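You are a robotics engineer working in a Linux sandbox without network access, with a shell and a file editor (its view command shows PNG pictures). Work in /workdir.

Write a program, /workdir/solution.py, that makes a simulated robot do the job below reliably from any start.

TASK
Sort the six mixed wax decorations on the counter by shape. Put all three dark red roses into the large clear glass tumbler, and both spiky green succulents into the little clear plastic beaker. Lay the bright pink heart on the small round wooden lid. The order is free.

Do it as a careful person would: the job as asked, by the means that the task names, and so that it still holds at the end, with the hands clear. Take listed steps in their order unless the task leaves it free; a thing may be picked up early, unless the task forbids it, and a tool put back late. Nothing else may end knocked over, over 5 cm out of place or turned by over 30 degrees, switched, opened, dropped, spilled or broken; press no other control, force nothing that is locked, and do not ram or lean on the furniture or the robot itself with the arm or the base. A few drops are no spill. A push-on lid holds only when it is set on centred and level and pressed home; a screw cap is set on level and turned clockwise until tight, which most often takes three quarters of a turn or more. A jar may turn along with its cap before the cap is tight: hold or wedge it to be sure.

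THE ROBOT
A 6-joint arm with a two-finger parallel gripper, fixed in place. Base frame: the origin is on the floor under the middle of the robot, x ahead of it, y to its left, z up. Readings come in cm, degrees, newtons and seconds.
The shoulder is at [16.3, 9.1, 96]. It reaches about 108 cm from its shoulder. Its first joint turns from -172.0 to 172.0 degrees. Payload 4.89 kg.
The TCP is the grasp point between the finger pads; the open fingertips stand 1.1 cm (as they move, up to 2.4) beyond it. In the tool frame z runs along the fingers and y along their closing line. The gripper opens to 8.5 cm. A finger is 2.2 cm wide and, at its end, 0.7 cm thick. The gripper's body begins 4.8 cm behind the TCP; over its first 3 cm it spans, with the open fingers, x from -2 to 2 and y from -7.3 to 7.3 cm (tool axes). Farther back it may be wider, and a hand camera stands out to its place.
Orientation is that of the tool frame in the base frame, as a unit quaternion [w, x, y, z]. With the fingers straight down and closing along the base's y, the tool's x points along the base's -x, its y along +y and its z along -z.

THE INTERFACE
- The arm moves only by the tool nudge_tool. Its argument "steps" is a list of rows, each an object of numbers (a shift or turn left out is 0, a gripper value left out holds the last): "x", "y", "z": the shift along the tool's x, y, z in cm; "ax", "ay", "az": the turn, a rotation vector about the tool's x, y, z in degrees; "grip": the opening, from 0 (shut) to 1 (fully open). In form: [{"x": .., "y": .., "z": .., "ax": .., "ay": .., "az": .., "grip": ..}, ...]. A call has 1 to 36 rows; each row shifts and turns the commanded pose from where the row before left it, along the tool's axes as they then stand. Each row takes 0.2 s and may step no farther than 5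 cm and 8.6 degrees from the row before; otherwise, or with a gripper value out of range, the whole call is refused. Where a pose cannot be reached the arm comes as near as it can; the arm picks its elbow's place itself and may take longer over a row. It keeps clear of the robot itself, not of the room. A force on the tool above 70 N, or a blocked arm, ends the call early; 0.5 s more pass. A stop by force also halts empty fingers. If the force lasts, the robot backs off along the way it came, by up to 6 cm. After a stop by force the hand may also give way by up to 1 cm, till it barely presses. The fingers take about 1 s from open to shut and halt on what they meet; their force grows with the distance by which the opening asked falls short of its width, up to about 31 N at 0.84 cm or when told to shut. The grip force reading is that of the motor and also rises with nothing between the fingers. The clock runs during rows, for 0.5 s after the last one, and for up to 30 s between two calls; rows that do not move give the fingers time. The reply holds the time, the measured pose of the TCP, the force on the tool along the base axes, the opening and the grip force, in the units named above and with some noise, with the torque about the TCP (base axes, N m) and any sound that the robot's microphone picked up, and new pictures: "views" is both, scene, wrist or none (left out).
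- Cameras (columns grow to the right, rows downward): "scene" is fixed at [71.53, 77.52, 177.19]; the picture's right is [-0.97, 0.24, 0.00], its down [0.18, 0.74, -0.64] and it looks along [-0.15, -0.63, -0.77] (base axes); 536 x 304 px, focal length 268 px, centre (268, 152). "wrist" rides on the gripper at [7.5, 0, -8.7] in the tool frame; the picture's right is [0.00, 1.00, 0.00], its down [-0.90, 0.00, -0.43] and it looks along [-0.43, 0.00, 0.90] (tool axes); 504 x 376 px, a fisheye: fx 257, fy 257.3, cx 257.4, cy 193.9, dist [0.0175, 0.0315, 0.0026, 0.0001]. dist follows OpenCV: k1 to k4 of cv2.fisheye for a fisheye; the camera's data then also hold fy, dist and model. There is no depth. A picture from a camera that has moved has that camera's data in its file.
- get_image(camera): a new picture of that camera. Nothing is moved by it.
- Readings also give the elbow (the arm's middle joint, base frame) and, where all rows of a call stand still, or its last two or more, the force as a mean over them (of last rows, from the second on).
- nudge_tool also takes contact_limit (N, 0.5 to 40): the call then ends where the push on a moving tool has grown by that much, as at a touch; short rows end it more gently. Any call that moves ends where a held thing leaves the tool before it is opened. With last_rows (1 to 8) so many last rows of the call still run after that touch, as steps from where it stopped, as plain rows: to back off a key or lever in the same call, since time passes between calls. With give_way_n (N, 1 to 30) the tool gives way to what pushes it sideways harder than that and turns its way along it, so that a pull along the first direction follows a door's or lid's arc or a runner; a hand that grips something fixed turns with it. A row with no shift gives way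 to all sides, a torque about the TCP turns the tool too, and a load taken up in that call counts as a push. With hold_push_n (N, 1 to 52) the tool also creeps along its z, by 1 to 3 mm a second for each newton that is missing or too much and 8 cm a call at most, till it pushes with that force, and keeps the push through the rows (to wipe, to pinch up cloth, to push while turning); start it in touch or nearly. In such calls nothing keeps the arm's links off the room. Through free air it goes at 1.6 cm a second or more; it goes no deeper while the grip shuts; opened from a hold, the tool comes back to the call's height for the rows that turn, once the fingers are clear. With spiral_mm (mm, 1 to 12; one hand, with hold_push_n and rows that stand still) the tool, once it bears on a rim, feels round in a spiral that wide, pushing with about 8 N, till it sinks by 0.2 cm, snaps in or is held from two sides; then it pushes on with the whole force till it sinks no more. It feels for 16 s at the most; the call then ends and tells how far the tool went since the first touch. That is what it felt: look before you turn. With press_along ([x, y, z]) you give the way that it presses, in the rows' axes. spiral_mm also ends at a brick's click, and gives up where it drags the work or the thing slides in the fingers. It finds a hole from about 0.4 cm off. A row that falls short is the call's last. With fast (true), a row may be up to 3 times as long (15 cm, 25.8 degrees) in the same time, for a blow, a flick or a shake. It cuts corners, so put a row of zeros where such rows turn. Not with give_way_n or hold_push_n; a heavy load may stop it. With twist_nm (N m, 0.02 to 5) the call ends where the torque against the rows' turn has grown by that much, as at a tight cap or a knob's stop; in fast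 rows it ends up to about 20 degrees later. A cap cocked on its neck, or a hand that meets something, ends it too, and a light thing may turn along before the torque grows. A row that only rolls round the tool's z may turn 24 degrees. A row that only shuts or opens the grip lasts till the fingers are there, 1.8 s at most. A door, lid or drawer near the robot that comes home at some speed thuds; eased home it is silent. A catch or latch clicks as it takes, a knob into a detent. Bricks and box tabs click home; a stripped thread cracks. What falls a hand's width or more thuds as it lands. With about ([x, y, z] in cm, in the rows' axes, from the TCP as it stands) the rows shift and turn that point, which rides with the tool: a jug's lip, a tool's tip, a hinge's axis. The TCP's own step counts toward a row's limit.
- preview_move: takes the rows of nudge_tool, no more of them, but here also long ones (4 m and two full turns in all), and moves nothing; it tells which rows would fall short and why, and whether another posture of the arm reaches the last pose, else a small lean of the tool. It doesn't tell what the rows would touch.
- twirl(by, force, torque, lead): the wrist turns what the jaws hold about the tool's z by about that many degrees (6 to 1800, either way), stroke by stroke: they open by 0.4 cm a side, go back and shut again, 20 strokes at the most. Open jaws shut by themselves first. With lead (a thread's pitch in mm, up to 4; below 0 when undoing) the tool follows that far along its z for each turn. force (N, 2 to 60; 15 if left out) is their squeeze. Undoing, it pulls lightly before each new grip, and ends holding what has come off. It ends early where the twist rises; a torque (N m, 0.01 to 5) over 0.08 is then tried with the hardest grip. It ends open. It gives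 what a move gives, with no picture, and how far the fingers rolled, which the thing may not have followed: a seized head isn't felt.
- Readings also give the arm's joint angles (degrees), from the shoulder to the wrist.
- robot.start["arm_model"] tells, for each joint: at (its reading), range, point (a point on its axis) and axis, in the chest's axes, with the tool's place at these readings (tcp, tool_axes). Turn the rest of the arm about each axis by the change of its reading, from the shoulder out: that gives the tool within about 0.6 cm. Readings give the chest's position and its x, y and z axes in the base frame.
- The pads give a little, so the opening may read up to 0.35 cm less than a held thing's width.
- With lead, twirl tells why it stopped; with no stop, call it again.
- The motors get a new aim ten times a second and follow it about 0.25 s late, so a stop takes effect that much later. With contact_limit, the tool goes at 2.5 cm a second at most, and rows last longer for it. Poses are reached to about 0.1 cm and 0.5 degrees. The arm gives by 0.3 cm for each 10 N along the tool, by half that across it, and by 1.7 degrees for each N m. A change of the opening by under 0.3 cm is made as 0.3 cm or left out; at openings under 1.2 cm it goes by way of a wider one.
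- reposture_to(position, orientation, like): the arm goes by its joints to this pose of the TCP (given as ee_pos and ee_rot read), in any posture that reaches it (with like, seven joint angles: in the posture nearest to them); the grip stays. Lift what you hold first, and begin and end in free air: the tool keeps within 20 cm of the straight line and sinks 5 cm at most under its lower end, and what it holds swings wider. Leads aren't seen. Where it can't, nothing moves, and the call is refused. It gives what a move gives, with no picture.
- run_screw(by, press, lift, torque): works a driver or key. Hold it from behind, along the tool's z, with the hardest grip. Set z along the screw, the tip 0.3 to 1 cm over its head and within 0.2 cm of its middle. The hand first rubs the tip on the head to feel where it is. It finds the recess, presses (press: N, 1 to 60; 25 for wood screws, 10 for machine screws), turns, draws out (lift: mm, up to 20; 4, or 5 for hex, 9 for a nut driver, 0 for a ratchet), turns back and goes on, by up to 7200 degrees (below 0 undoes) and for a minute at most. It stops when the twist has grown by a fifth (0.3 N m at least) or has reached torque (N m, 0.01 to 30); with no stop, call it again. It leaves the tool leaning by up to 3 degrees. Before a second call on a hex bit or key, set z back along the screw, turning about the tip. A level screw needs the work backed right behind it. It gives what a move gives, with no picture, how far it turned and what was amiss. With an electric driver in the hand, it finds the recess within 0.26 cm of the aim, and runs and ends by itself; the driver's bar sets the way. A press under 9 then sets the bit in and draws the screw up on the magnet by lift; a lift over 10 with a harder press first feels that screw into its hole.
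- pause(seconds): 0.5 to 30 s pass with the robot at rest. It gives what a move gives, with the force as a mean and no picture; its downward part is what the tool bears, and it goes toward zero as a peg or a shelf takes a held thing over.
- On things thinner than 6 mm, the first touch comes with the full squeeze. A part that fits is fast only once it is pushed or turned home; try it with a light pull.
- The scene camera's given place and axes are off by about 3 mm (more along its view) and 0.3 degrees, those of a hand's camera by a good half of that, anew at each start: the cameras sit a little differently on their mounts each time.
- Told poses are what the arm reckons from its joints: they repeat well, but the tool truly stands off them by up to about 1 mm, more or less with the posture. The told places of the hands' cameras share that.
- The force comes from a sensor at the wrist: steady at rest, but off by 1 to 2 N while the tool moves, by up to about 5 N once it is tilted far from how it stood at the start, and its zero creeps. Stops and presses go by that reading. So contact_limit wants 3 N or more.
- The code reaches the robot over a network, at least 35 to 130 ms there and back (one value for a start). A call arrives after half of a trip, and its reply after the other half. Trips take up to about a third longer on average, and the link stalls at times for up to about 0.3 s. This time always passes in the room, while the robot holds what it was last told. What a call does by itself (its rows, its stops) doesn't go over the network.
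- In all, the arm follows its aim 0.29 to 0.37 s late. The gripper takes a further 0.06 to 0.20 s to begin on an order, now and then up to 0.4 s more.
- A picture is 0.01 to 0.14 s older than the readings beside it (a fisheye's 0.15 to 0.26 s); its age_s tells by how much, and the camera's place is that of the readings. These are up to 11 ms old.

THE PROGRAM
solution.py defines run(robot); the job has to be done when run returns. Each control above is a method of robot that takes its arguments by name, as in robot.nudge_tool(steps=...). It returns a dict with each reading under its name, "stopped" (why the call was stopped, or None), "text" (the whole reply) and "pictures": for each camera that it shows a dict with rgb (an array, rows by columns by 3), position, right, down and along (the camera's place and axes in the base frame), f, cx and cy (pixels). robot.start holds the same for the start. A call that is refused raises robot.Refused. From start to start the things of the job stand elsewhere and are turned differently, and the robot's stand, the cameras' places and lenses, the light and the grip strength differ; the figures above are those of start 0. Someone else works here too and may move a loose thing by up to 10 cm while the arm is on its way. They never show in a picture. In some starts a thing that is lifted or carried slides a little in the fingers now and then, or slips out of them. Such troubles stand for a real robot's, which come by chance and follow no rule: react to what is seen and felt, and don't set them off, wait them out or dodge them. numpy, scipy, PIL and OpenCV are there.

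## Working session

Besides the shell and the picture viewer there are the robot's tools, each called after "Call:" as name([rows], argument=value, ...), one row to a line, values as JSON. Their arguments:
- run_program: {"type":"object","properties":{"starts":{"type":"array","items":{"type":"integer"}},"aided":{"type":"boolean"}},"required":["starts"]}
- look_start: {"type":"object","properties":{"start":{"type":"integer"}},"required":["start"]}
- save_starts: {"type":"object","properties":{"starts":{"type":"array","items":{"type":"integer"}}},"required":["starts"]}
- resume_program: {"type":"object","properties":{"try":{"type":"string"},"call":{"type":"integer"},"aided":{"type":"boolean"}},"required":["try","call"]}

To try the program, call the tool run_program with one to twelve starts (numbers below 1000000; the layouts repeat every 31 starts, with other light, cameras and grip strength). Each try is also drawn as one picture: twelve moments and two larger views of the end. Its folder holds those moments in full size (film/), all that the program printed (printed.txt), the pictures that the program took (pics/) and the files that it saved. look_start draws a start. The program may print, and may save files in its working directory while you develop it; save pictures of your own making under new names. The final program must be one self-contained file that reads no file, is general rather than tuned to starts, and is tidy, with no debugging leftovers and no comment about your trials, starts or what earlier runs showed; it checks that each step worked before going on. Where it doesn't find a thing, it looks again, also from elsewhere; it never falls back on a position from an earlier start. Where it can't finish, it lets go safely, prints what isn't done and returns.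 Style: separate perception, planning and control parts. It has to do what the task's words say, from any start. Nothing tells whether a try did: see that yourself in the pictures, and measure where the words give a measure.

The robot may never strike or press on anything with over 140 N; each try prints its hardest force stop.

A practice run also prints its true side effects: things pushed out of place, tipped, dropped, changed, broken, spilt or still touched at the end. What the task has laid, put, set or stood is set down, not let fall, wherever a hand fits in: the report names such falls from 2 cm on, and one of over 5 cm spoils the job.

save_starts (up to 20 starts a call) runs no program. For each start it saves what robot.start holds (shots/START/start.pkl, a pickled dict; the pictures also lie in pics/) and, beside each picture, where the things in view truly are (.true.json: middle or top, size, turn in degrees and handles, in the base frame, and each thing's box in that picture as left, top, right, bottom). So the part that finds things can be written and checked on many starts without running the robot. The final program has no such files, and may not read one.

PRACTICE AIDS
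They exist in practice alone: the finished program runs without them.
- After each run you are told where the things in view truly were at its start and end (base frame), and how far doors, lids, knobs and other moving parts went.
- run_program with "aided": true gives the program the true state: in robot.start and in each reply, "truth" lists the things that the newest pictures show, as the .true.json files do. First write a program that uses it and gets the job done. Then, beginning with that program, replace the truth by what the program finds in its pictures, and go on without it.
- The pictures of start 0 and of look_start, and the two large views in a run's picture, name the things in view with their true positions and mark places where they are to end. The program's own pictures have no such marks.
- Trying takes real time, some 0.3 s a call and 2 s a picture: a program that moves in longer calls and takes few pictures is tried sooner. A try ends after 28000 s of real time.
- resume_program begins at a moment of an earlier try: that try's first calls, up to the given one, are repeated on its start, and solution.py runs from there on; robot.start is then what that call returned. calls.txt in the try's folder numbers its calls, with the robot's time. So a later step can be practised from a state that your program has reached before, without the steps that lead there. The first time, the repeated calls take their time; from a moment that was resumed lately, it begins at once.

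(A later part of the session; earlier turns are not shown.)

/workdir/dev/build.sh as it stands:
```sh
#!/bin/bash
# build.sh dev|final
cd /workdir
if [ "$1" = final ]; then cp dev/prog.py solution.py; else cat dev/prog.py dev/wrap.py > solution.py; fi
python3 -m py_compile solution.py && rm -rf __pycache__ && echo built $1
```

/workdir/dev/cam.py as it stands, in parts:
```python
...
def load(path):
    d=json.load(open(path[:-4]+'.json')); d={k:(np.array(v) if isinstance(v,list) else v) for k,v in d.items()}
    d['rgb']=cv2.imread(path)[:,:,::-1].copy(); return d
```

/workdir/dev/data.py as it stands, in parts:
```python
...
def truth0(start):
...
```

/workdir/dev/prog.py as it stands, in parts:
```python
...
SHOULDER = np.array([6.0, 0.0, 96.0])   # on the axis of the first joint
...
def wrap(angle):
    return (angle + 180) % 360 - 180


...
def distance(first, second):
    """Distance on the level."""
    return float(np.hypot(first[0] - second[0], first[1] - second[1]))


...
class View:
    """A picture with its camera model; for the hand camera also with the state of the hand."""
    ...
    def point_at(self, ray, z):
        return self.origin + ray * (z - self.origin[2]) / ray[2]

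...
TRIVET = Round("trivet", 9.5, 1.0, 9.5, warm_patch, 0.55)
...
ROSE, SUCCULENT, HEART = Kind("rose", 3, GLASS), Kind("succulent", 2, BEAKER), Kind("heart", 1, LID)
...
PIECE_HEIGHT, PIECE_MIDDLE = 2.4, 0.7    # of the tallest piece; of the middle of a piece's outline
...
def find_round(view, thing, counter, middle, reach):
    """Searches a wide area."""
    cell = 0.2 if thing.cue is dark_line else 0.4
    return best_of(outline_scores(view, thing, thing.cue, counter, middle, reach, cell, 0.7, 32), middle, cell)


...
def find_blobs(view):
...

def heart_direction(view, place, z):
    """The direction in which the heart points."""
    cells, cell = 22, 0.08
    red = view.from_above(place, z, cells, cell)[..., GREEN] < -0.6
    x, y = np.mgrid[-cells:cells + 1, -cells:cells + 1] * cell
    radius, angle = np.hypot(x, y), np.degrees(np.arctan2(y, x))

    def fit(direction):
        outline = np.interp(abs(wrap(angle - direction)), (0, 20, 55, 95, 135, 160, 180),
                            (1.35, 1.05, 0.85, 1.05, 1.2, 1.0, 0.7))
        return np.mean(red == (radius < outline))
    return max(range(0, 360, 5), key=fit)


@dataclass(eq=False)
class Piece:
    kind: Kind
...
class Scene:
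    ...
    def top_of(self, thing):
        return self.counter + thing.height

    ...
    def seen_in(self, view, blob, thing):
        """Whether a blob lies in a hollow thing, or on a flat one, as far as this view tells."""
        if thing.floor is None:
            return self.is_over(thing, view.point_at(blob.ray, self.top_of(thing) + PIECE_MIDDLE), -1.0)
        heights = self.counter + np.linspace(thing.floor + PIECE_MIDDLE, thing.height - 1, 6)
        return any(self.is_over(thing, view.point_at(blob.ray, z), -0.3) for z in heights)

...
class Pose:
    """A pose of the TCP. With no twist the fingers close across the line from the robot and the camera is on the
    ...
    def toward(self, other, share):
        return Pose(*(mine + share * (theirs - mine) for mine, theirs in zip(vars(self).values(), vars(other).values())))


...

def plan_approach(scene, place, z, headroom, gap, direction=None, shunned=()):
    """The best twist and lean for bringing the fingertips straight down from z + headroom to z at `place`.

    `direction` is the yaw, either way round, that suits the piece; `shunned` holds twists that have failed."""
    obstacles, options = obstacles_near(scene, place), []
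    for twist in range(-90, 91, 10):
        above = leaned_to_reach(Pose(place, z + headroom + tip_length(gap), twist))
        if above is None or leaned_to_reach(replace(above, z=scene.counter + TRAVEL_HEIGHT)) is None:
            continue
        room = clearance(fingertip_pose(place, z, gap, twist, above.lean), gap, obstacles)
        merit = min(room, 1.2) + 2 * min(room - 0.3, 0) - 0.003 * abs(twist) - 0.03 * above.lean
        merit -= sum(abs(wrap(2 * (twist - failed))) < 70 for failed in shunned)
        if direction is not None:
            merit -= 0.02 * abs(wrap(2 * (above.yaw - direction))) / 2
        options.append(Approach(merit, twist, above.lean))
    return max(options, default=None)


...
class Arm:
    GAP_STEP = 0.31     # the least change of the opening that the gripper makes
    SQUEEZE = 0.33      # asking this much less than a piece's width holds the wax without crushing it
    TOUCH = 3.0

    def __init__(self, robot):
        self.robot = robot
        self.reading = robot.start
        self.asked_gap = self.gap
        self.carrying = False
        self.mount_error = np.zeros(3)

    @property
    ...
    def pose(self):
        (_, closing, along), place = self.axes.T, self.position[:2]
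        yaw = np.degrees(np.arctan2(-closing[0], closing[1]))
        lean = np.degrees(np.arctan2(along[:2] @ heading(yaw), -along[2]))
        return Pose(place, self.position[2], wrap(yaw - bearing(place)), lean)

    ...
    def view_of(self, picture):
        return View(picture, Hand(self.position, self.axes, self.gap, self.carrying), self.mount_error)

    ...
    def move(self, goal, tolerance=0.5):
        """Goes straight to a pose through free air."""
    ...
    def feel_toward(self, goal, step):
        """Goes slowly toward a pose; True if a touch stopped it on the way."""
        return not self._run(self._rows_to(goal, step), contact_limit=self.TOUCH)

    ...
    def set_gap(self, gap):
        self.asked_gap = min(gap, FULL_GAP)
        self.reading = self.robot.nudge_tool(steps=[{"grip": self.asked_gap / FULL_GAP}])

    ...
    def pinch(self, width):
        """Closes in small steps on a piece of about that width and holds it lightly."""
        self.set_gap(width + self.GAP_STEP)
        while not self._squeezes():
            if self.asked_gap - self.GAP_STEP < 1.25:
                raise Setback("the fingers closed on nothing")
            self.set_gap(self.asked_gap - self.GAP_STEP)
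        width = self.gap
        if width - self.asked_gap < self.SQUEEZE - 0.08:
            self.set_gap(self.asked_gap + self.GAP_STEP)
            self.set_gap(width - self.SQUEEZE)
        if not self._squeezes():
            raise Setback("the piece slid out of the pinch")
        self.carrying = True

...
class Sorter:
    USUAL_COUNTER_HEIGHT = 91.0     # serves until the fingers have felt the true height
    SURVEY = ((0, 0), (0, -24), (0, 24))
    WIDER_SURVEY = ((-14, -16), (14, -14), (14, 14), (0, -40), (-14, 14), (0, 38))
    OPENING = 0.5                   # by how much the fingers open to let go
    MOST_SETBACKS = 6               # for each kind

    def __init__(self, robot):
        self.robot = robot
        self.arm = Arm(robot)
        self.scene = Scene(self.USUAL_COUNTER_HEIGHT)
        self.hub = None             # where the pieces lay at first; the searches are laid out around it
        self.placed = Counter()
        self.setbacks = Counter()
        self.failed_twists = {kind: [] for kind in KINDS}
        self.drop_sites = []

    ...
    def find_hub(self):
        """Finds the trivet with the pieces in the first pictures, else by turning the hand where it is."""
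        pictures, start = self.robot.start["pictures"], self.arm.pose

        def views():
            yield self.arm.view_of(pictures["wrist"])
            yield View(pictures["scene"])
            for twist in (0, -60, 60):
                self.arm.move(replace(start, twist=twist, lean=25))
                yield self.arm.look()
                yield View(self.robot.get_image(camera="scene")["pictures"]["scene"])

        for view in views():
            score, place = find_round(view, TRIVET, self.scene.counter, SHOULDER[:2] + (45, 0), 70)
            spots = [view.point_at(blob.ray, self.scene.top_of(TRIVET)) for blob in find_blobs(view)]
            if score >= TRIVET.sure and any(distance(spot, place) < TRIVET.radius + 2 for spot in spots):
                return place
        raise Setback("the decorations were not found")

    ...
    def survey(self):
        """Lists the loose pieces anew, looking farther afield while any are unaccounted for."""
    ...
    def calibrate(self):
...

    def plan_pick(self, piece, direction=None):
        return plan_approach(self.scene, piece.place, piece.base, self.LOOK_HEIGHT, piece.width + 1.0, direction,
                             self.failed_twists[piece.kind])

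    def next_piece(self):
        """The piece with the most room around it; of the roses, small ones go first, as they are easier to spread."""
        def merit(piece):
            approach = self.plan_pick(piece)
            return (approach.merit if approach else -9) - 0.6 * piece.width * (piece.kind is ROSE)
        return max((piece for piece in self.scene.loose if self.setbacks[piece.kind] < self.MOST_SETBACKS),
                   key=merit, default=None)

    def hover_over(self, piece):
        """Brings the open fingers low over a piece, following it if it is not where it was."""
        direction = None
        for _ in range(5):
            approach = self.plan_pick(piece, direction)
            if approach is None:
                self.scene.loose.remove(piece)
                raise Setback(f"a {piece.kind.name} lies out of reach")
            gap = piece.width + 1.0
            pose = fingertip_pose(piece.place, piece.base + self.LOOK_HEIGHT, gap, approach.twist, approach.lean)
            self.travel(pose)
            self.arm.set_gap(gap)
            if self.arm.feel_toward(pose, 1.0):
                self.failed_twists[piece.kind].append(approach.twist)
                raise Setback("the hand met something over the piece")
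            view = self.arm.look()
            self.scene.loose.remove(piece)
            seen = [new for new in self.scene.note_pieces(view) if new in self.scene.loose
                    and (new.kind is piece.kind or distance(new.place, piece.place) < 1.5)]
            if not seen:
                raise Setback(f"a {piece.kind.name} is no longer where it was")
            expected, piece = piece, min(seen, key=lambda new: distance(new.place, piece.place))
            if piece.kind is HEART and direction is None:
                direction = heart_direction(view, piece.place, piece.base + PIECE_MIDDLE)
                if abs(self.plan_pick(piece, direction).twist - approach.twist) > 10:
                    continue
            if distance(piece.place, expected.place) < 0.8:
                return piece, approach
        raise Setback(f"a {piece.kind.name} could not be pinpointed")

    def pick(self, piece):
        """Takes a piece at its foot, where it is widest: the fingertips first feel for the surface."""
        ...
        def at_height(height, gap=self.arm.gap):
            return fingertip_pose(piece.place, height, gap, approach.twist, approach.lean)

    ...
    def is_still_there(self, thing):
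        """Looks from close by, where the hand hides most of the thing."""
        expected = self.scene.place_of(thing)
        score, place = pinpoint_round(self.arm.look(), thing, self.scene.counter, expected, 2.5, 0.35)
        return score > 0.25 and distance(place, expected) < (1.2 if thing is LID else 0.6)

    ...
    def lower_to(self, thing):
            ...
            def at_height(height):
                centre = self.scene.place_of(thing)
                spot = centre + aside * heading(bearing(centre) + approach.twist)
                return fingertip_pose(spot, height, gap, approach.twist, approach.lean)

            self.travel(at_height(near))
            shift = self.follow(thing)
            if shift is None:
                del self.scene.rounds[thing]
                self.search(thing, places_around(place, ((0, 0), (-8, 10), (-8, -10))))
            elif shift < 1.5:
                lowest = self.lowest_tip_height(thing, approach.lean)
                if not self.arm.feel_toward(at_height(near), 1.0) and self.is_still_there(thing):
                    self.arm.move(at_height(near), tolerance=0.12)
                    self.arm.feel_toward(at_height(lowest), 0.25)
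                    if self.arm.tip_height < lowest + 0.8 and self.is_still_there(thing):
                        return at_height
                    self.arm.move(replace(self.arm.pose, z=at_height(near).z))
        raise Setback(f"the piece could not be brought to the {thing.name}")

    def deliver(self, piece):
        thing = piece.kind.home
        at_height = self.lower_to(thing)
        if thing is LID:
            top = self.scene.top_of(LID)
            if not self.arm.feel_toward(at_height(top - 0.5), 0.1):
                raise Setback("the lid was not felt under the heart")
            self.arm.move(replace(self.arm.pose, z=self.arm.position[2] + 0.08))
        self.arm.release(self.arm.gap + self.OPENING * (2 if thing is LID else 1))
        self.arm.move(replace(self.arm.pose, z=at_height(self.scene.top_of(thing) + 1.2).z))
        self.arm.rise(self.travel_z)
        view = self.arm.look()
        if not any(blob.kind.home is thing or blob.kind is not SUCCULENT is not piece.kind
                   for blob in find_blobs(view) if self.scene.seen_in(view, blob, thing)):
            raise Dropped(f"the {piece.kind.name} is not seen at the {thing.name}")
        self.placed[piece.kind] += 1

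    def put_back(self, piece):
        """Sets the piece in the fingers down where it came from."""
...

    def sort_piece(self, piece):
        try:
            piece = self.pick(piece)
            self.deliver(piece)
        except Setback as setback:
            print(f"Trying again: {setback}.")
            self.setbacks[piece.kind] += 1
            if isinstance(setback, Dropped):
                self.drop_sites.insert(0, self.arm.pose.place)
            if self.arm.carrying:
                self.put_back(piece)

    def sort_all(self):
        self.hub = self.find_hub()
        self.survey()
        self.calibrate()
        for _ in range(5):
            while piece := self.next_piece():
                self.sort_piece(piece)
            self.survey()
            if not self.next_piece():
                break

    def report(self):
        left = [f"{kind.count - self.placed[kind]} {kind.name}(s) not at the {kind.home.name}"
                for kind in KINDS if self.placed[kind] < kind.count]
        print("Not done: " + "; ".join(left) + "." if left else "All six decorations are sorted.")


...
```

```bash
cd /workdir; ls runs/011_start1 runs/011_start1/pics | head -70; cat runs/011_start1/trace.txt | cut -c1-210 | sed -n 1,75p
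```

```text
runs/011_start1:
calls.txt
film
film.png
log.pkl
pics
printed.txt
solution.py
trace.txt

runs/011_start1/pics:
000_scene.json
000_scene.png
000_wrist.json
000_wrist.png
005_wrist.json
005_wrist.png
007_wrist.json
007_wrist.png
010_wrist.json
010_wrist.png
014_wrist.json
014_wrist.png
016_wrist.json
016_wrist.png
022_wrist.json
022_wrist.png
036_wrist.json
036_wrist.png
039_wrist.json
039_wrist.png
042_wrist.json
042_wrist.png
047_wrist.json
047_wrist.png
052_wrist.json
052_wrist.png
070_wrist.json
070_wrist.png
073_wrist.json
073_wrist.png
076_wrist.json
076_wrist.png
084_wrist.json
084_wrist.png
089_wrist.json
089_wrist.png
103_wrist.json
103_wrist.png
106_wrist.json
106_wrist.png
109_wrist.json
109_wrist.png
114_wrist.json
114_wrist.png
118_wrist.json
118_wrist.png
131_wrist.json
131_wrist.png
134_wrist.json
134_wrist.png
137_wrist.json
137_wrist.png
142_wrist.json
142_wrist.png
146_wrist.json
146_wrist.png
160_wrist.json
160_wrist.png
162_wrist.json
#0 find_hub [61.  29.6]
#1 set_gap 8.5 -> 8.52 0.1 Fz 0.2
#4 look_at [61.  29.6] {'glass': (0.63, [68.6, 0.8]), 'beaker': (0.96, [54.8, -3.8]), 'lid': (0.48, [69.2, 53.8]), 'trivet': (0.97, [61.2, 29.8]), 'wick tin': (0.79, [90.4, 28.6])}
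#6 look_at [72.37  8.47] {'glass': (0.74, [68.7, 0.6]), 'beaker': (0.96, [54.8, -3.8]), 'lid': (0.48, [69.2, 53.8]), 'trivet': (0.97, [61.2, 29.8]), 'wick tin': (0.79, [90.4, 28.6])}
#8 look_at [49.63 50.73] {'glass': (0.74, [68.7, 0.6]), 'beaker': (0.96, [54.8, -3.8]), 'lid': (0.78, [69.3, 53.9]), 'trivet': (0.97, [61.2, 29.8]), 'wick tin': (0.79, [90.4, 28.6])}
#8 survey [('heart', [58.6, 28.8], 2.3), ('rose', [64.2, 24.1], 2.4), ('rose', [54.2, 31.2], 2.4), ('rose', [59.7, 37.5], 2.9), ('succulent', [58.0, 24.5], 3.7), ('succulent', [64.9, 28.8], 3.4)] {'heart': 0, '
#13 calibrate [-0.02 -0.19  0.  ]
#15 set_gap 4.49 -> 4.52 0.1 Fz 0.8
#16 feel_toward False goal z 99.7 t 33.1 at [57.87 24.42 99.77] tw 20 ln 0 gap 4.52 gf 0.1 F [-0.2, 0.0, 0.37]
#17 hover_over succulent [57.75 24.44] 3.4 (1.14, 20.0, 0.0)
#19 feel_toward False goal z 94.6 t 38.6 at [57.74 24.43 94.57] tw 20 ln 0 gap 4.52 gf 0.1 F [0.13, 0.1, 0.59]
#20 feel_toward True goal z 93.0 t 40.7 at [57.73 24.46 94.19] tw 20 ln 0 gap 4.52 gf 0.1 F [-0.1, 0.5, 0.6]
#23 set_gap 3.71 -> 3.72 0.1 Fz 0.4
#24 set_gap 3.4 -> 3.44 0.0 Fz -0.1
#25 set_gap 3.09 -> 3.4 18.8 Fz 0.1
#25 pick succulent surface 91.99 tip 92.08 t 47.9 at [57.73 24.45 94.42] tw 20 ln 0 gap 3.4 gf 18.8 F [-0.44, 0.12, 0.26]
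#28 pinpoint beaker score 0.83 off 0.51 [54.41 -3.45]
#28 follow beaker 0.51 [54.41 -3.45] t 52.7 at [ 54.89  -3.87 105.87] tw 0 ln -0 gap 3.4 gf 18.9 F [-0.29, 0.09, 0.1]
#29 feel_toward False goal z 100.84 t 56.4 at [ 54.42  -3.42 100.85] tw -0 ln -0 gap 3.4 gf 18.6 F [0.04, 0.09, 0.42]
#30 pinpoint beaker score 0.68 off 0.09 [54.33 -3.49]
#32 feel_toward False goal z 99.89 t 60.1 at [54.41 -3.46 99.9 ] tw -0 ln 0 gap 3.4 gf 18.6 F [0.09, 0.33, 0.44]
#33 pinpoint beaker score 0.6 off 0.09 [54.37 -3.53]
#34 set_gap 3.9 -> 3.96 0.0 Fz 0.6
#37 deliver succulent t 64.5 at [ 54.44  -3.45 106.05] tw -0 ln 0 gap 3.96 gf 0.1 F [-0.24, 0.21, 0.17]
#39 set_gap 3.36 -> 3.36 0.0 Fz 0.2
#40 feel_toward False goal z 99.84 t 72.5 at [58.5  29.05 99.82] tw -10 ln -0 gap 3.36 gf 0.1 F [0.26, 0.15, 0.46]
#41 hover_over heart [58.4  28.99] 2.35 (1.17, -10.0, 0.0)
#43 feel_toward False goal z 94.74 t 77.9 at [58.47 28.94 94.73] tw -10 ln -0 gap 3.36 gf 0.1 F [0.11, -0.11, 0.52]
#44 feel_toward True goal z 93.14 t 80.0 at [58.45 28.94 94.33] tw -10 ln -0 gap 3.36 gf 0.1 F [0.1, 0.2, 0.7]
#48 set_gap 2.66 -> 2.64 0.1 Fz 0.5
#49 set_gap 2.35 -> 2.36 0.0 Fz 0.5
#50 set_gap 2.04 -> 2.28 17.9 Fz 0.4
#51 set_gap 2.35 -> 2.36 0.0 Fz 0.5
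#52 set_gap 1.95 -> 2.28 18.4 Fz 0.2
#52 pick heart surface 91.99 tip 92.05 t 91.2 at [58.42 29.05 94.47] tw -10 ln -0 gap 2.28 gf 18.4 F [0.16, 0.35, 0.38]
#55 pinpoint lid score 0.82 off 0.47 [68.83 53.71]
#55 follow lid 0.47 [68.83 53.71] t 95.8 at [ 69.17  53.84 105.9 ] tw -0 ln 0 gap 2.28 gf 19.0 F [-0.15, 0.33, 0.72]
#56 feel_toward False goal z 97.92 t 100.5 at [68.87 53.76 97.91] tw 0 ln 0 gap 2.28 gf 18.8 F [-0.08, 0.3, 0.44]
#57 pinpoint lid score 0.85 off 0.16 [68.67 53.75]
#59 feel_toward False goal z 95.72 t 105.2 at [68.84 53.73 95.78] tw -0 ln -0 gap 2.28 gf 18.9 F [0.21, -0.03, 0.56]
#60 pinpoint lid score 0.86 off 0.09 [68.91 53.75]
#61 feel_toward True goal z 94.42 t 108.2 at [68.84 53.74 95.  ] tw -0 ln -0 gap 2.28 gf 18.4 F [0.3, -0.1, 1.0]
#63 set_gap 3.28 -> 3.28 0.1 Fz 0.5
#66 deliver heart t 114.1 at [ 68.82  53.71 105.98] tw -0 ln -0 gap 3.28 gf 0.1 F [-0.28, 0.02, 0.56]
#68 set_gap 4.29 -> 4.28 0.1 Fz 0.4
#69 feel_toward False goal z 99.73 t 122.1 at [64.61 28.82 99.78] tw 20 ln -0 gap 4.28 gf 0.1 F [-0.09, 0.25, 0.55]
#70 hover_over succulent [64.7  28.86] 3.3 (1.13, 20.0, 0.0)
#72 feel_toward False goal z 94.63 t 127.3 at [64.66 28.91 94.55] tw 20 ln -0 gap 4.28 gf 0.0 F [-0.23, 0.25, 0.51]
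#73 feel_toward True goal z 93.03 t 129.4 at [64.7 28.9 94.2] tw 20 ln 0 gap 4.28 gf 0.1 F [0.2, 0.5, 1.2]
#75 set_gap 3.61 -> 3.68 0.1 Fz 0.4
#76 set_gap 3.3 -> 3.28 0.0 Fz 0.7
#77 set_gap 2.99 -> 3.24 16.8 Fz 0.5
#78 set_gap 3.3 -> 3.28 0.1 Fz 0.3
#79 set_gap 2.91 -> 3.24 16.7 Fz 0.2
#79 pick succulent surface 91.97 tip 92.08 t 138.5 at [64.71 28.89 94.44] tw 20 ln 0 gap 3.24 gf 16.7 F [-0.13, 0.28, 0.43]
#82 pinpoint beaker score 0.83 off 0.04 [54.37 -3.45]
#82 follow beaker 0.04 [54.37 -3.45] t 143.4 at [ 54.43  -3.52 106.08] tw 0 ln 0 gap 3.24 gf 16.5 F [-0.12, -0.2, 0.07]
#83 feel_toward False goal z 100.85 t 147.2 at [ 54.4   -3.45 100.9 ] tw 0 ln -0 gap 3.24 gf 17.1 F [-0.29, 0.27, 0.31]
#84 pinpoint beaker score 0.74 off 0.06 [54.33 -3.49]
#86 feel_toward False goal z 99.9 t 150.9 at [54.3  -3.42 99.95] tw 0 ln 0 gap 3.24 gf 17.2 F [0.02, 0.11, 0.7]
#87 pinpoint beaker score 0.6 off 0.08 [54.37 -3.53]
#88 set_gap 3.74 -> 3.8 0.0 Fz 0.7
#91 deliver succulent t 155.4 at [ 54.32  -3.43 105.99] tw 0 ln -0 gap 3.8 gf 0.0 F [-0.25, 0.15, 0.55]
#93 set_gap 3.37 -> 3.4 0.0 Fz 0.4
#94 feel_toward False goal z 99.84 t 163.1 at [64.14 24.48 99.91] tw 0 ln 0 gap 3.4 gf 0.1 F [-0.21, 0.35, 0.67]
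#95 hover_over rose [64.1  24.39] 2.36 (1.2, 0.0, 0.0)
#97 feel_toward False goal z 94.74 t 168.6 at [64.16 24.49 94.7 ] tw -0 ln -0 gap 3.4 gf 0.0 F [0.01, 0.03, 0.8]
#98 feel_toward True goal z 93.14 t 170.6 at [64.12 24.47 94.33] tw -0 ln -0 gap 3.4 gf 0.1 F [0.1, 0.5, 1.3]
#100 set_gap 2.67 -> 2.68 0.2 Fz 0.7
#101 set_gap 2.36 -> 2.4 0.0 Fz 0.7
#102 set_gap 2.05 -> 2.16 0.9 Fz 0.6
#103 set_gap 1.74 -> 2.12 18.5 Fz 0.9
#103 pick rose surface 91.99 tip 92.07 t 177.3 at [64.11 24.36 94.5 ] tw 0 ln -0 gap 2.12 gf 18.5 F [-0.18, 0.35, 0.48]
#106 pinpoint glass score 0.99 off 0.14 [68.6   0.73]
#106 follow glass 0.14 [68.6   0.73] t 181.9 at [ 69.58   0.56 106.  ] tw 0 ln -0 gap 2.12 gf 18.2 F [-0.33, -0.08, 0.42]
```

```bash
cd /workdir; cat dev/data.py; python3 - <<'E'
import sys,json,glob,numpy as np
sys.path.insert(0,'dev')
t=json.load(open(glob.glob('shots/0/pics/*scene.true.json')[0]))
t=t if isinstance(t,list) else t.get('things',t)
for x in t: print(x)
E
```

```text
import pickle, glob, json, numpy as np
def truth0(start):
    T={}
    for i in (start%31,start%31+31):
        for c in ('scene','wrist'):
            try:
                for t in json.load(open(f'/workdir/shots/{i}/pics/000_{c}.true.json'))['things']:
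                    if 'size' in t and t['centre'][2]<120: T[(t['name'],tuple(t['size']))]=t
            except FileNotFoundError: pass
    return T
def views(pattern='/workdir/runs/009_start*'):
    for d in sorted(glob.glob(pattern),key=lambda s:int(s.split('start')[-1])):
        st=int(d.split('start')[-1]); L=pickle.load(open(d+'/log.pkl','rb'))
        K=truth0(st)
        for tag,r in L:
            for t in r.get('truth') or []:
                if 'size' in t and t['centre'][2]<120 and t['name'] not in [k[0] for k in K if k[0]!='wax rose' and k[0]!='wax succulent']: K.setdefault((t['name'],tuple(t['size'])),t)
        for tag,r in L:
            for t in r.get('truth') or []:
                if 'size' in t and t['centre'][2]<120: K[(t['name'],tuple(t['size']))]=t
            if 'wrist' in r.get('pictures',{}): yield st,tag,r,list(K.values())
{'name': 'wax rose', 'centre': [51.7, 25.8, 93.0], 'size': [3.0, 3.0, 2.1], 'yaw': -1.0, 'tilt': 0, 'foot_top_z': [92.0, 94.1], 'box': [284, 180, 291, 187]}
{'name': 'candle glass', 'centre': [60.0, 5.8, 95.6], 'size': [8.0, 7.8, 9.1], 'yaw': 169.0, 'tilt': 0, 'foot_top_z': [91.0, 100.1], 'box': [243, 129, 264, 157]}
{'name': 'wax rose', 'centre': [52.8, 18.8, 93.0], 'size': [2.4, 2.4, 2.0], 'yaw': -98.0, 'tilt': 0, 'foot_top_z': [92.0, 94.0]}
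{'name': 'wax rose', 'centre': [58.1, 30.6, 92.9], 'size': [2.4, 2.4, 1.8], 'yaw': 126.0, 'tilt': 0, 'foot_top_z': [92.0, 93.8]}
{'name': 'wax succulent', 'centre': [57.3, 24.7, 93.2], 'size': [3.4, 3.4, 2.4], 'yaw': -97.0, 'tilt': 0, 'foot_top_z': [92.0, 94.4], 'box': [268, 180, 277, 188]}
{'name': 'plastic beaker', 'centre': [83.1, 8.9, 94.2], 'size': [5.4, 5.4, 6.3], 'yaw': -72.0, 'tilt': 0, 'foot_top_z': [91.0, 97.3], 'box': [189, 153, 205, 172]}
{'name': 'wax succulent', 'centre': [58.0, 18.9, 93.1], 'size': [3.3, 3.3, 2.3], 'yaw': 140.0, 'tilt': 0, 'foot_top_z': [92.0, 94.3], 'box': [262, 168, 271, 176]}
{'name': 'wax heart', 'centre': [51.5, 31.0, 92.7], 'size': [2.5, 2.5, 1.4], 'yaw': 162.0, 'tilt': 0, 'foot_top_z': [92.0, 93.4]}
{'name': 'wooden candle lid', 'centre': [77.9, 47.6, 91.7], 'size': [8.4, 8.4, 1.5], 'yaw': 13.0, 'tilt': 0, 'foot_top_z': [91.0, 92.5], 'box': [213, 246, 240, 274]}
```

View /workdir/runs/011_start1/film.png

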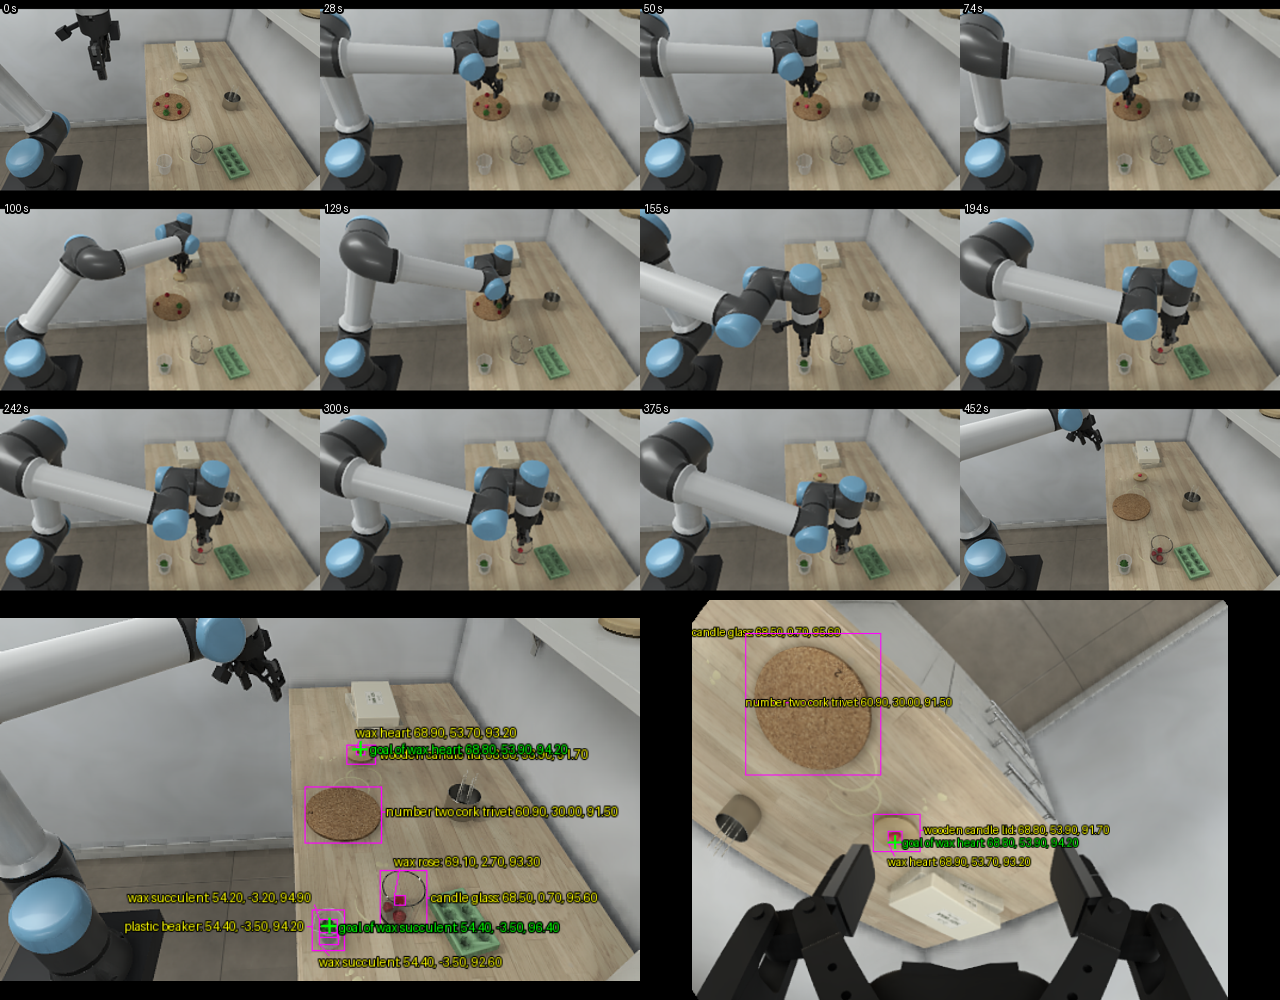

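```bash
cd /workdir; python3 - <<'E'
import sys,json,glob,numpy as np,pickle
sys.path.insert(0,'dev')
L=pickle.load(open('runs/011_start1/log.pkl','rb'))
names={}
for n,k,r in L:
    for t in r.get('truth') or []:
        names.setdefault(t['name'],t)
for k,t in names.items(): print({a:b for a,b in t.items() if a!='box'})
E
head -12 runs/011_start1/calls.txt | cut -c1-150
```

```text
{'name': 'wax rose', 'centre': [59.5, 37.5, 93.0], 'size': [3.0, 3.0, 2.1], 'yaw': 58.0, 'tilt': 0, 'foot_top_z': [92.0, 94.1]}
{'name': 'candle glass', 'centre': [68.5, 0.7, 95.6], 'size': [8.0, 7.8, 9.1], 'yaw': -2.0, 'tilt': 0, 'foot_top_z': [91.0, 100.1]}
{'name': 'wax succulent', 'centre': [57.7, 24.4, 93.2], 'size': [3.4, 3.4, 2.4], 'yaw': -90.0, 'tilt': 0, 'foot_top_z': [92.0, 94.4]}
{'name': 'plastic beaker', 'centre': [54.4, -3.5, 94.2], 'size': [5.4, 5.4, 6.3], 'yaw': -156.0, 'tilt': 0, 'foot_top_z': [91.0, 97.3]}
{'name': 'wax heart', 'centre': [58.5, 28.8, 92.7], 'size': [2.5, 2.5, 1.4], 'yaw': -2.0, 'tilt': 0, 'foot_top_z': [92.0, 93.4]}
{'name': 'wooden candle lid', 'centre': [68.8, 53.9, 91.7], 'size': [8.4, 8.4, 1.5], 'yaw': -17.0, 'tilt': 0, 'foot_top_z': [91.0, 92.5]}
{'name': 'number two cork trivet', 'centre': [60.9, 30.0, 91.5], 'size': [19.0, 19.0, 1.0], 'yaw': -90.0, 'tilt': 0, 'foot_top_z': [91.0, 92.0]}
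{'name': 'candle wick', 'centre': [88.7, 28.4, 97.3], 'size': [1.4, 1.4, 11.8], 'yaw': 30.0, 'tilt': 0, 'foot_top_z': [91.4, 103.2]}
{'name': 'wick tin', 'centre': [90.3, 28.6, 94.0], 'size': [7.8, 7.6, 6.0], 'yaw': -90.0, 'tilt': 0, 'foot_top_z': [91.0, 97.0]}
{'name': 'decoration mould', 'centre': [80.2, -2.4, 92.1], 'size': [13.0, 8.0, 2.2], 'yaw': -78.0, 'tilt': 0, 'foot_top_z': [91.0, 93.2]}
{'name': 'soy wax slab', 'centre': [76.2, 75.6, 96.4], 'size': [24.0, 13.0, 3.6], 'yaw': -93.0, 'tilt': 0, 'foot_top_z': [94.6, 98.2]}
{'name': 'kitchen roll', 'centre': [101.3, -21.4, 102.5], 'size': [11.2, 11.2, 23.0], 'yaw': -90.0, 'tilt': 0, 'foot_top_z': [91.0, 114.0]}
1 1.4 s nudge_tool
2 3.4 s nudge_tool
3 6.1 s nudge_tool
4 6.2 s get_image
5 9.5 s nudge_tool
6 9.5 s get_image
7 13.8 s nudge_tool
8 13.8 s get_image
9 16.8 s nudge_tool
10 20.5 s nudge_tool
11 20.5 s get_image
12 24.4 s nudge_tool
```

```bash
cd /workdir; cp dev/prog.py dev/prog_v1.py; python3 - <<'E'
import re
s=open('dev/prog.py').read()
def sub(a,b):
    global s
    assert s.count(a)==1,(s.count(a),a)
    s=s.replace(a,b)

# heart direction is not needed
i=s.index('def heart_direction'); j=s.index('@dataclass(eq=False)\nclass Piece')
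s=s[:i]+'''def find_trivet(view, counter):
    """The place of the trivet that bears decorations, or None."""
    spots = [view.point_at(blob.ray, counter + TRIVET.height)[:2] for blob in find_blobs(view)]
    sightings = [find_round(view, TRIVET, counter, spot, TRIVET.radius) for spot in spots]
    score, place = max(sightings, key=lambda sighting: sighting.score, default=(0, None))
    return place if score >= TRIVET.sure else None


'''+s[j:]
sub('''            score, place = find_round(view, TRIVET, self.scene.counter, SHOULDER[:2] + (45, 0), 70)
            spots = [view.point_at(blob.ray, self.scene.top_of(TRIVET)) for blob in find_blobs(view)]
            if score >= TRIVET.sure and any(distance(spot, place) < TRIVET.radius + 2 for spot in spots):
                return place
''','''            place = find_trivet(view, self.scene.counter)
            if place is not None:
                return place
''')
sub("def plan_approach(scene, place, z, headroom, gap, direction=None, shunned=()):","def plan_approach(scene, place, z, headroom, gap, shunned=()):")
sub("    `direction` is the yaw, either way round, that suits the piece; `shunned` holds twists that have failed.","    `shunned` holds twists that have failed.")
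sub('''        if direction is not None:
            merit -= 0.02 * abs(wrap(2 * (above.yaw - direction))) / 2
''','')
sub('''    def plan_pick(self, piece, direction=None):
        return plan_approach(self.scene, piece.place, piece.base, self.LOOK_HEIGHT, piece.width + 1.0, direction,
''','''    def plan_pick(self, piece):
        return plan_approach(self.scene, piece.place, piece.base, self.LOOK_HEIGHT, piece.width + 1.0,
''')
sub('''        direction = None
        for _ in range(5):
            approach = self.plan_pick(piece, direction)
''','''        for _ in range(4):
            approach = self.plan_pick(piece)
''')
sub('''            if piece.kind is HEART and direction is None:
                direction = heart_direction(view, piece.place, piece.base + PIECE_MIDDLE)
                if abs(self.plan_pick(piece, direction).twist - approach.twist) > 10:
                    continue
''','')
sub('''        return Pose(*(mine + share * (theirs - mine) for mine, theirs in zip(vars(self).values(), vars(other).values())))
''','''        """The pose that lies this share of the way to another."""
        pairs = zip(vars(self).values(), vars(other).values())
        return Pose(*(mine + share * (theirs - mine) for mine, theirs in pairs))
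''')
sub('''        width = self.gap
        if width - self.asked_gap < self.SQUEEZE - 0.08:
            self.set_gap(self.asked_gap + self.GAP_STEP)
            self.set_gap(width - self.SQUEEZE)
''','''        width = self.gap
        if width - self.asked_gap < self.SQUEEZE - 0.08 and self.reading["gripper_force"] < self.FIRM_HOLD:
            self.set_gap(self.asked_gap + self.GAP_STEP)
            self.set_gap(width - self.SQUEEZE)
''')
sub("    TOUCH = 3.0\n","    FIRM_HOLD = 10.0\n    TOUCH = 3.0\n")
sub('''                    self.arm.move(at_height(near), tolerance=0.12)
                    self.arm.feel_toward(at_height(lowest), 0.25)
                    if self.arm.tip_height < lowest + 0.8 and self.is_still_there(thing):
                        return at_height
''','''                    self.arm.move(at_height(near), tolerance=0.12)
                    last_look = max(lowest, self.scene.top_of(thing) - 0.5)
                    self.arm.feel_toward(at_height(last_look), 0.25)
                    if self.arm.tip_height < last_look + 0.8 and self.is_still_there(thing):
                        if lowest < last_look:
                            self.arm.feel_toward(at_height(lowest), 0.25)
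                        return at_height
''')
sub('''        if not any(blob.kind.home is thing or blob.kind is not SUCCULENT is not piece.kind
                   for blob in find_blobs(view) if self.scene.seen_in(view, blob, thing)):
''','''        if not any(self.scene.seen_in(view, blob, thing) for blob in find_blobs(view)):
''')
i=s.index('    def sort_piece(self, piece):'); j=s.index('    def report(self):')
s=s[:i]+'''    def sort_piece(self, piece):
        """True if the piece has been brought to where it belongs."""
        self.attempts[piece.kind] += 1
        try:
            self.in_hand = self.pick(piece)
            self.deliver(self.in_hand)
            return True
        except Setback as setback:
            print(f"Setback: {setback}.")
            if isinstance(setback, Dropped):
                self.drop_sites.insert(0, self.arm.pose.place)
            if self.arm.carrying:
                self.put_back(self.in_hand)
            return False

    def sort_all(self):
        """Surveys the counter anew after each setback, and once more when all seems to be done."""
        self.hub = self.find_hub()
        self.survey()
        self.calibrate()
        while piece := self.next_piece():
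            if not self.sort_piece(piece) or not self.next_piece():
                self.survey()

'''+s[j:]
sub("        self.setbacks = Counter()\n","        self.attempts = Counter()\n        self.in_hand = None\n")
sub("    MOST_SETBACKS = 6               # for each kind\n","    SPARE_ATTEMPTS = 7              # for each kind\n")
sub('''        return max((piece for piece in self.scene.loose if self.setbacks[piece.kind] < self.MOST_SETBACKS),
                   key=merit, default=None)
''','''        return max((piece for piece in self.scene.loose
                    if self.attempts[piece.kind] < piece.kind.count + self.SPARE_ATTEMPTS), key=merit, default=None)
''')
open('dev/prog.py','w').write(s)
E
cat > dev/t10.py <<'E'
import sys,pickle,numpy as np,time
sys.path.insert(0,'/workdir/dev')
import prog,data
from scipy.spatial.transform import Rotation as Rot
for st in range(40):
    S=pickle.load(open(f'/workdir/shots/{st}/start.pkl','rb'))
    T=[t for k,t in data.truth0(st).items() if 'trivet' in k[0]]
    class R: start=S
    a=prog.Arm(R); t0=time.time()
    out=[prog.find_trivet(v,91.) for v in (a.view_of(S['pictures']['wrist']),prog.View(S['pictures']['scene']))]
    ref=T[0]['centre'] if T else np.mean([t['centre'] for k,t in data.truth0(st).items() if 'wax' in k[0] and 'slab' not in k[0]],0)
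    print(st,bool(T),[None if o is None else round(prog.distance(o,ref),1) for o in out],round(time.time()-t0,1),end=' | ')
E
python3 dev/t10.py; dev/build.sh dev
```

```text
0 True [0.2, 0.7] 0.3 | 1 False [1.4, 1.7] 0.3 | 2 False [0.8, 0.5] 0.3 | 3 True [0.3, 0.4] 0.3 | 4 False [0.8, 1.4] 0.2 | 5 False [0.5, 0.6] 0.3 | 6 False [1.3, 1.8] 0.3 | 7 True [0.2, 0.3] 0.3 | 8 False [None, 1.5] 0.2 | 9 True [0.4, 0.5] 0.3 | 10 False [0.9, 1.3] 0.3 | 11 False [2.0, 1.6] 0.2 | 12 False [1.5, 2.1] 0.3 | 13 False [1.3, 1.1] 0.3 | 14 True [0.6, 0.2] 0.3 | 15 False [0.4, 0.3] 0.3 | 16 True [0.4, 0.5] 0.2 | 17 False [None, 0.8] 0.1 | 18 False [0.4, 0.3] 0.2 | 19 True [0.4, 0.3] 0.2 | 20 False [1.3, 1.1] 0.3 | 21 False [1.0, 0.7] 0.3 | 22 False [1.7, 1.3] 0.3 | 23 False [1.0, 0.5] 0.2 | 24 False [1.8, 2.1] 0.3 | 25 False [1.2, 1.2] 0.3 | 26 False [0.8, 1.0] 0.3 | 27 False [1.1, 0.7] 0.3 | 28 False [0.9, 0.3] 0.3 | 29 False [2.4, 2.8] 0.2 | 30 False [0.6, 1.0] 0.3 | 31 True [0.5, 0.7] 0.3 | 32 False [1.0, 2.2] 0.3 | 33 False [1.3, 1.0] 0.3 | 34 True [0.2, 0.4] 0.3 | 35 False [1.4, 0.6] 0.3 | 36 False [0.2, 0.5] 0.3 | 37 False [1.4, 1.0] 0.3 | 38 True [0.2, 0.7] 0.3 | 39 False [1.2, 1.9] 0.3 | built dev
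```

Call:
run_program(starts=[5,8,10,21,28,17], aided=true)

```text
start 5: the program ran to its end; ended at 5 s after 4 calls; force stops 0; side effects: none; picture: runs/012_start5/film.png
truly, at the start (base frame, cm): wax rose middle [58.2, 30.0, 93.0], turned -90.0 degrees; candle glass middle [60.1, 13.7, 95.6], turned 120.0 degrees; wax rose middle [67.9, 24.4, 93.0], turned -90.0 degrees; wax rose middle [67.4, 35.8, 92.9], turned 167.0 degrees; wax succulent middle [63.4, 24.2, 93.2], turned -81.0 degrees; plastic beaker middle [84.7, 27.8, 94.2], turned 130.0 degrees; wax succulent middle [69.1, 29.8, 93.1], turned 170.0 degrees; wax heart middle [61.2, 34.4, 92.7], turned 111.0 degrees; wooden candle lid middle [82.6, 45.0, 91.7], turned 66.0 degrees
truly, at the end (base frame, cm): wax rose middle [58.2, 30.0, 93.0], turned -90.0 degrees; candle glass middle [60.1, 13.7, 95.6], turned 120.0 degrees; wax rose middle [67.9, 24.4, 93.0], turned -90.0 degrees; wax rose middle [67.4, 35.8, 92.9], turned 167.0 degrees; wax succulent middle [63.4, 24.2, 93.2], turned -81.0 degrees; plastic beaker middle [84.7, 27.8, 94.2], turned 130.0 degrees; wax succulent middle [69.1, 29.8, 93.1], turned 170.0 degrees; wax heart middle [61.2, 34.4, 92.7], turned 111.0 degrees; wooden candle lid middle [82.6, 45.0, 91.7], turned 66.0 degrees
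Stopped: the arm fell short of a pose.
Not done: 3 rose(s) not at the glass; 2 succulent(s) not at the beaker; 1 heart(s) not at the lid.

start 8: the program ran to its end; ended at 636 s after 342 calls; force stops 0; side effects: none; picture: runs/012_start8/film.png
truly, at the start (base frame, cm): wax rose middle [71.5, 25.1, 93.0], turned 127.0 degrees; candle glass middle [70.8, -22.9, 95.6], turned -74.0 degrees; wax rose middle [77.4, 21.7, 93.0], turned -44.0 degrees; wax succulent middle [71.9, 19.4, 93.2], turned -90.0 degrees; plastic beaker middle [92.4, 7.9, 94.2], turned -140.0 degrees; wax succulent middle [78.7, 26.3, 93.1], turned 2.0 degrees; wax heart middle [71.9, 30.6, 92.7], turned -90.0 degrees; wooden candle lid middle [79.0, 50.9, 91.7], turned -77.0 degrees
truly, at the end (base frame, cm): wax rose middle [76.8, 50.3, 93.9], turned 98.0 degrees; candle glass middle [70.8, -22.9, 95.6], turned -74.0 degrees; wax succulent middle [92.9, 7.8, 92.6], turned -136.0 degrees; plastic beaker middle [92.6, 7.8, 94.2], turned -140.0 degrees; wax succulent middle [92.7, 8.2, 94.9], turned -54.0 degrees; wax heart middle [79.0, 50.7, 93.2], turned -88.0 degrees; wooden candle lid middle [79.0, 50.9, 91.7], turned -77.0 degrees; number two cork trivet middle [75.1, 25.0, 91.5], turned -90.0 degrees
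truly, parts that move: top wax counter drawer slides from 0 (shut) to 475 (open) mm: 0 at the start, 0 to 0 on the way, 0 at the end; second wax counter drawer slides from 0 (shut) to 475 (open) mm: 0 at the start, 0 to 0 on the way, 0 at the end; right wax counter cupboard door turns from 0 (shut) to 94 (open) degrees: 0 at the start, 0 to 0 on the way, 0 at the end
Setback: the fingers closed on nothing.
Setback: the piece slipped out of the fingers.
Setback: a rose is no longer where it was.
Setback: a rose is no longer where it was.
Setback: a rose is no longer where it was.
Setback: a rose is no longer where it was.
Setback: a rose is no longer where it was.
Setback: a rose is no longer where it was.
Not done: 1 rose(s) not at the glass.

start 10: the program ran to its end; ended at 302 s after 179 calls; force stops 0; side effects: none; picture: runs/012_start10/film.png
truly, at the start (base frame, cm): wax rose middle [73.4, 20.0, 93.0], turned -90.0 degrees; candle glass middle [87.6, -22.5, 95.6], turned -7.0 degrees; wax rose middle [82.9, 12.8, 93.0], turned -56.0 degrees; wax rose middle [78.5, 19.8, 92.9], turned 146.0 degrees; wax succulent middle [76.7, 14.4, 93.2], turned -90.0 degrees; plastic beaker middle [84.9, 0.1, 94.2], turned -64.0 degrees; wax succulent middle [85.4, 20.5, 93.1], turned 43.0 degrees; wax heart middle [81.0, 27.0, 92.7], turned -85.0 degrees; wooden candle lid middle [67.7, 50.3, 91.7], turned 81.0 degrees
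truly, at the end (base frame, cm): wax rose middle [87.7, -22.6, 95.3], turned -133.0 degrees; candle glass middle [87.6, -22.5, 95.6], turned -7.0 degrees; wax succulent middle [85.4, -0.7, 95.1], turned -128.0 degrees; plastic beaker middle [85.0, 0.1, 94.2], turned -65.0 degrees; wax succulent middle [84.8, 0.1, 92.5], turned 9.0 degrees; decoration mould middle [99.2, -12.4, 92.1], turned -78.0 degrees; kitchen roll middle [111.3, -31.4, 102.5], turned -90.0 degrees
truly, parts that move: top wax counter drawer slides from 0 (shut) to 475 (open) mm: 0 at the start, 0 to 0 on the way, 0 at the end
All six decorations are sorted.

start 21: the program ran to its end; ended at 506 s after 276 calls; force stops 0; side effects: none; picture: runs/012_start21/film.png
truly, at the start (base frame, cm): wax rose middle [45.6, -47.0, 93.0], turned 40.0 degrees; candle glass middle [31.5, -48.6, 95.6], turned -137.0 degrees; wax rose middle [44.1, -38.4, 93.0], turned 52.0 degrees; wax rose middle [51.3, -36.6, 92.9], turned 126.0 degrees; wax succulent middle [40.2, -41.0, 93.2], turned -135.0 degrees; plastic beaker middle [18.4, -68.7, 94.2], turned 137.0 degrees; wax succulent middle [52.1, -43.8, 93.1], turned -146.0 degrees; wax heart middle [48.1, -33.1, 92.7], turned -135.0 degrees; wooden candle lid middle [75.1, -35.8, 91.7], turned -120.0 degrees
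truly, at the end (base frame, cm): wax rose middle [32.2, -49.0, 95.3], turned 27.0 degrees; candle glass middle [31.5, -48.6, 95.6], turned -137.0 degrees; wax succulent middle [18.3, -68.6, 92.6], turned 146.0 degrees; plastic beaker middle [18.4, -68.7, 94.2], turned 137.0 degrees; wax succulent middle [18.0, -68.8, 94.9], turned -145.0 degrees; wax heart middle [74.7, -35.5, 93.2], turned -126.0 degrees; wooden candle lid middle [75.1, -35.8, 91.7], turned -120.0 degrees; number two cork trivet middle [46.4, -39.3, 91.5], turned -135.0 degrees; candle wick middle [54.6, -49.7, 97.3], turned -15.0 degrees; candle wick middle [56.9, -49.5, 97.3], turned -55.0 degrees; candle wick middle [54.7, -51.8, 97.3], turned -135.0 degrees; candle wick middle [57.0, -51.8, 97.3], turned -95.0 degrees; wick tin middle [55.8, -50.7, 94.0], turned -135.0 degrees; soy wax slab middle [89.4, -17.9, 96.4], turned -138.0 degrees; lemon candle middle [71.3, -47.9, 145.6], turned -144.0 degrees; soy wax slab middle [89.4, -17.9, 92.8], turned -127.0 degrees
truly, parts that move: top wax counter drawer slides from 0 (shut) to 475 (open) mm: 0 at the start, 0 to 0 on the way, 0 at the end; second wax counter drawer slides from 0 (shut) to 475 (open) mm: 0 at the start, 0 to 0 on the way, 0 at the end
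Setback: a rose is no longer where it was.
Setback: a rose is no longer where it was.
Setback: a rose is no longer where it was.
Setback: a rose is no longer where it was.
Setback: a rose is no longer where it was.
Setback: a rose is no longer where it was.
Setback: a rose is no longer where it was.
Not done: 1 rose(s) not at the glass.

start 28: the program ran to its end; ended at 363 s after 211 calls; force stops 0; side effects: none; picture: runs/012_start28/film.png
truly, at the start (base frame, cm): wax rose middle [85.8, 25.0, 93.0], turned -180.0 degrees; candle glass middle [81.7, -19.4, 95.6], turned 165.0 degrees; wax rose middle [84.6, 20.2, 93.0], turned 141.0 degrees; wax rose middle [83.9, 30.6, 92.9], turned -90.0 degrees; wax succulent middle [76.9, 18.9, 93.2], turned 80.0 degrees; plastic beaker middle [78.5, 8.9, 94.2], turned -112.0 degrees; wax succulent middle [81.0, 25.9, 93.1], turned 97.0 degrees; wax heart middle [73.7, 26.4, 92.7], turned -7.0 degrees; wooden candle lid middle [76.4, 58.2, 91.7], turned 132.0 degrees
truly, at the end (base frame, cm): candle glass middle [81.7, -19.4, 95.6], turned 165.0 degrees; wax succulent middle [78.3, 9.5, 94.9], turned 87.0 degrees; plastic beaker middle [78.4, 9.0, 94.2], turned -113.0 degrees; wax succulent middle [78.3, 8.6, 92.5], turned 67.0 degrees; wax heart middle [76.0, 57.9, 93.2], turned -5.0 degrees; wooden candle lid middle [76.4, 58.2, 91.7], turned 132.0 degrees; number two cork trivet middle [80.7, 25.1, 91.5], turned -90.0 degrees; candle wick middle [98.7, 23.4, 97.3], turned 30.0 degrees
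truly, parts that move: top wax counter drawer slides from 0 (shut) to 475 (open) mm: 0 at the start, 0 to 0 on the way, 0 at the end; left wax counter cupboard door turns from 0 (shut) to 94 (open) degrees: 0 at the start, 0 to 0 on the way, 0 at the end; second wax counter drawer slides from 0 (shut) to 475 (open) mm: 0 at the start, 0 to 0 on the way, 0 at the end
Setback: the piece slipped out of the fingers.
Setback: a heart is no longer where it was.
All six decorations are sorted.

start 17: the program ran to its end; ended at 1465 s after 853 calls; force stops 0; side effects: none; picture: runs/012_start17/film.png
truly, at the start (base frame, cm): wax rose middle [70.0, 25.5, 93.0], turned -142.0 degrees; candle glass middle [60.5, 22.1, 95.6], turned -97.0 degrees; wax rose middle [74.5, 30.3, 93.0], turned 84.0 degrees; wax rose middle [77.7, 26.5, 92.9], turned -4.0 degrees; wax succulent middle [72.4, 19.4, 93.2], turned -90.0 degrees; plastic beaker middle [73.8, -1.1, 94.2], turned 169.0 degrees; wax succulent middle [79.3, 20.2, 93.1], turned 103.0 degrees; wax heart middle [80.9, 30.6, 92.7], turned 157.0 degrees; wooden candle lid middle [87.6, 40.8, 91.7], turned 167.0 degrees
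truly, at the end (base frame, cm): wax rose middle [60.7, 22.4, 93.9], turned -142.0 degrees; candle glass middle [60.5, 22.1, 95.6], turned -97.0 degrees; wax rose middle [62.4, 21.1, 93.2], turned 35.0 degrees; wax succulent middle [72.4, 19.5, 93.2], turned -96.0 degrees; plastic beaker middle [73.8, -1.1, 94.2], turned 169.0 degrees; wax succulent middle [79.4, 20.1, 93.1], turned 103.0 degrees; wax heart middle [87.7, 40.9, 93.2], turned 161.0 degrees; wooden candle lid middle [87.6, 40.8, 91.7], turned 167.0 degrees; number two cork trivet middle [75.6, 24.9, 91.5], turned -90.0 degrees; candle wick middle [88.7, 23.4, 97.3], turned 30.0 degrees; candle wick middle [90.2, 25.2, 97.3], turned -10.0 degrees; candle wick middle [90.3, 22.0, 97.3], turned -90.0 degrees; candle wick middle [91.9, 23.6, 97.3], turned -50.0 degrees; wick tin middle [90.3, 23.6, 94.0], turned -90.0 degrees
Setback: the piece could not be brought to the beaker.
Setback: the piece could not be brought to the beaker.
Setback: the piece could not be brought to the beaker.
Setback: the piece could not be brought to the beaker.
Setback: the piece could not be brought to the beaker.
Setback: the piece could not be brought to the beaker.
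Setback: the piece could not be brought to the beaker.
Setback: the piece could not be brought to the beaker.
Setback: the piece could not be brought to the beaker.
Not done: 2 succulent(s) not at the beaker.
```

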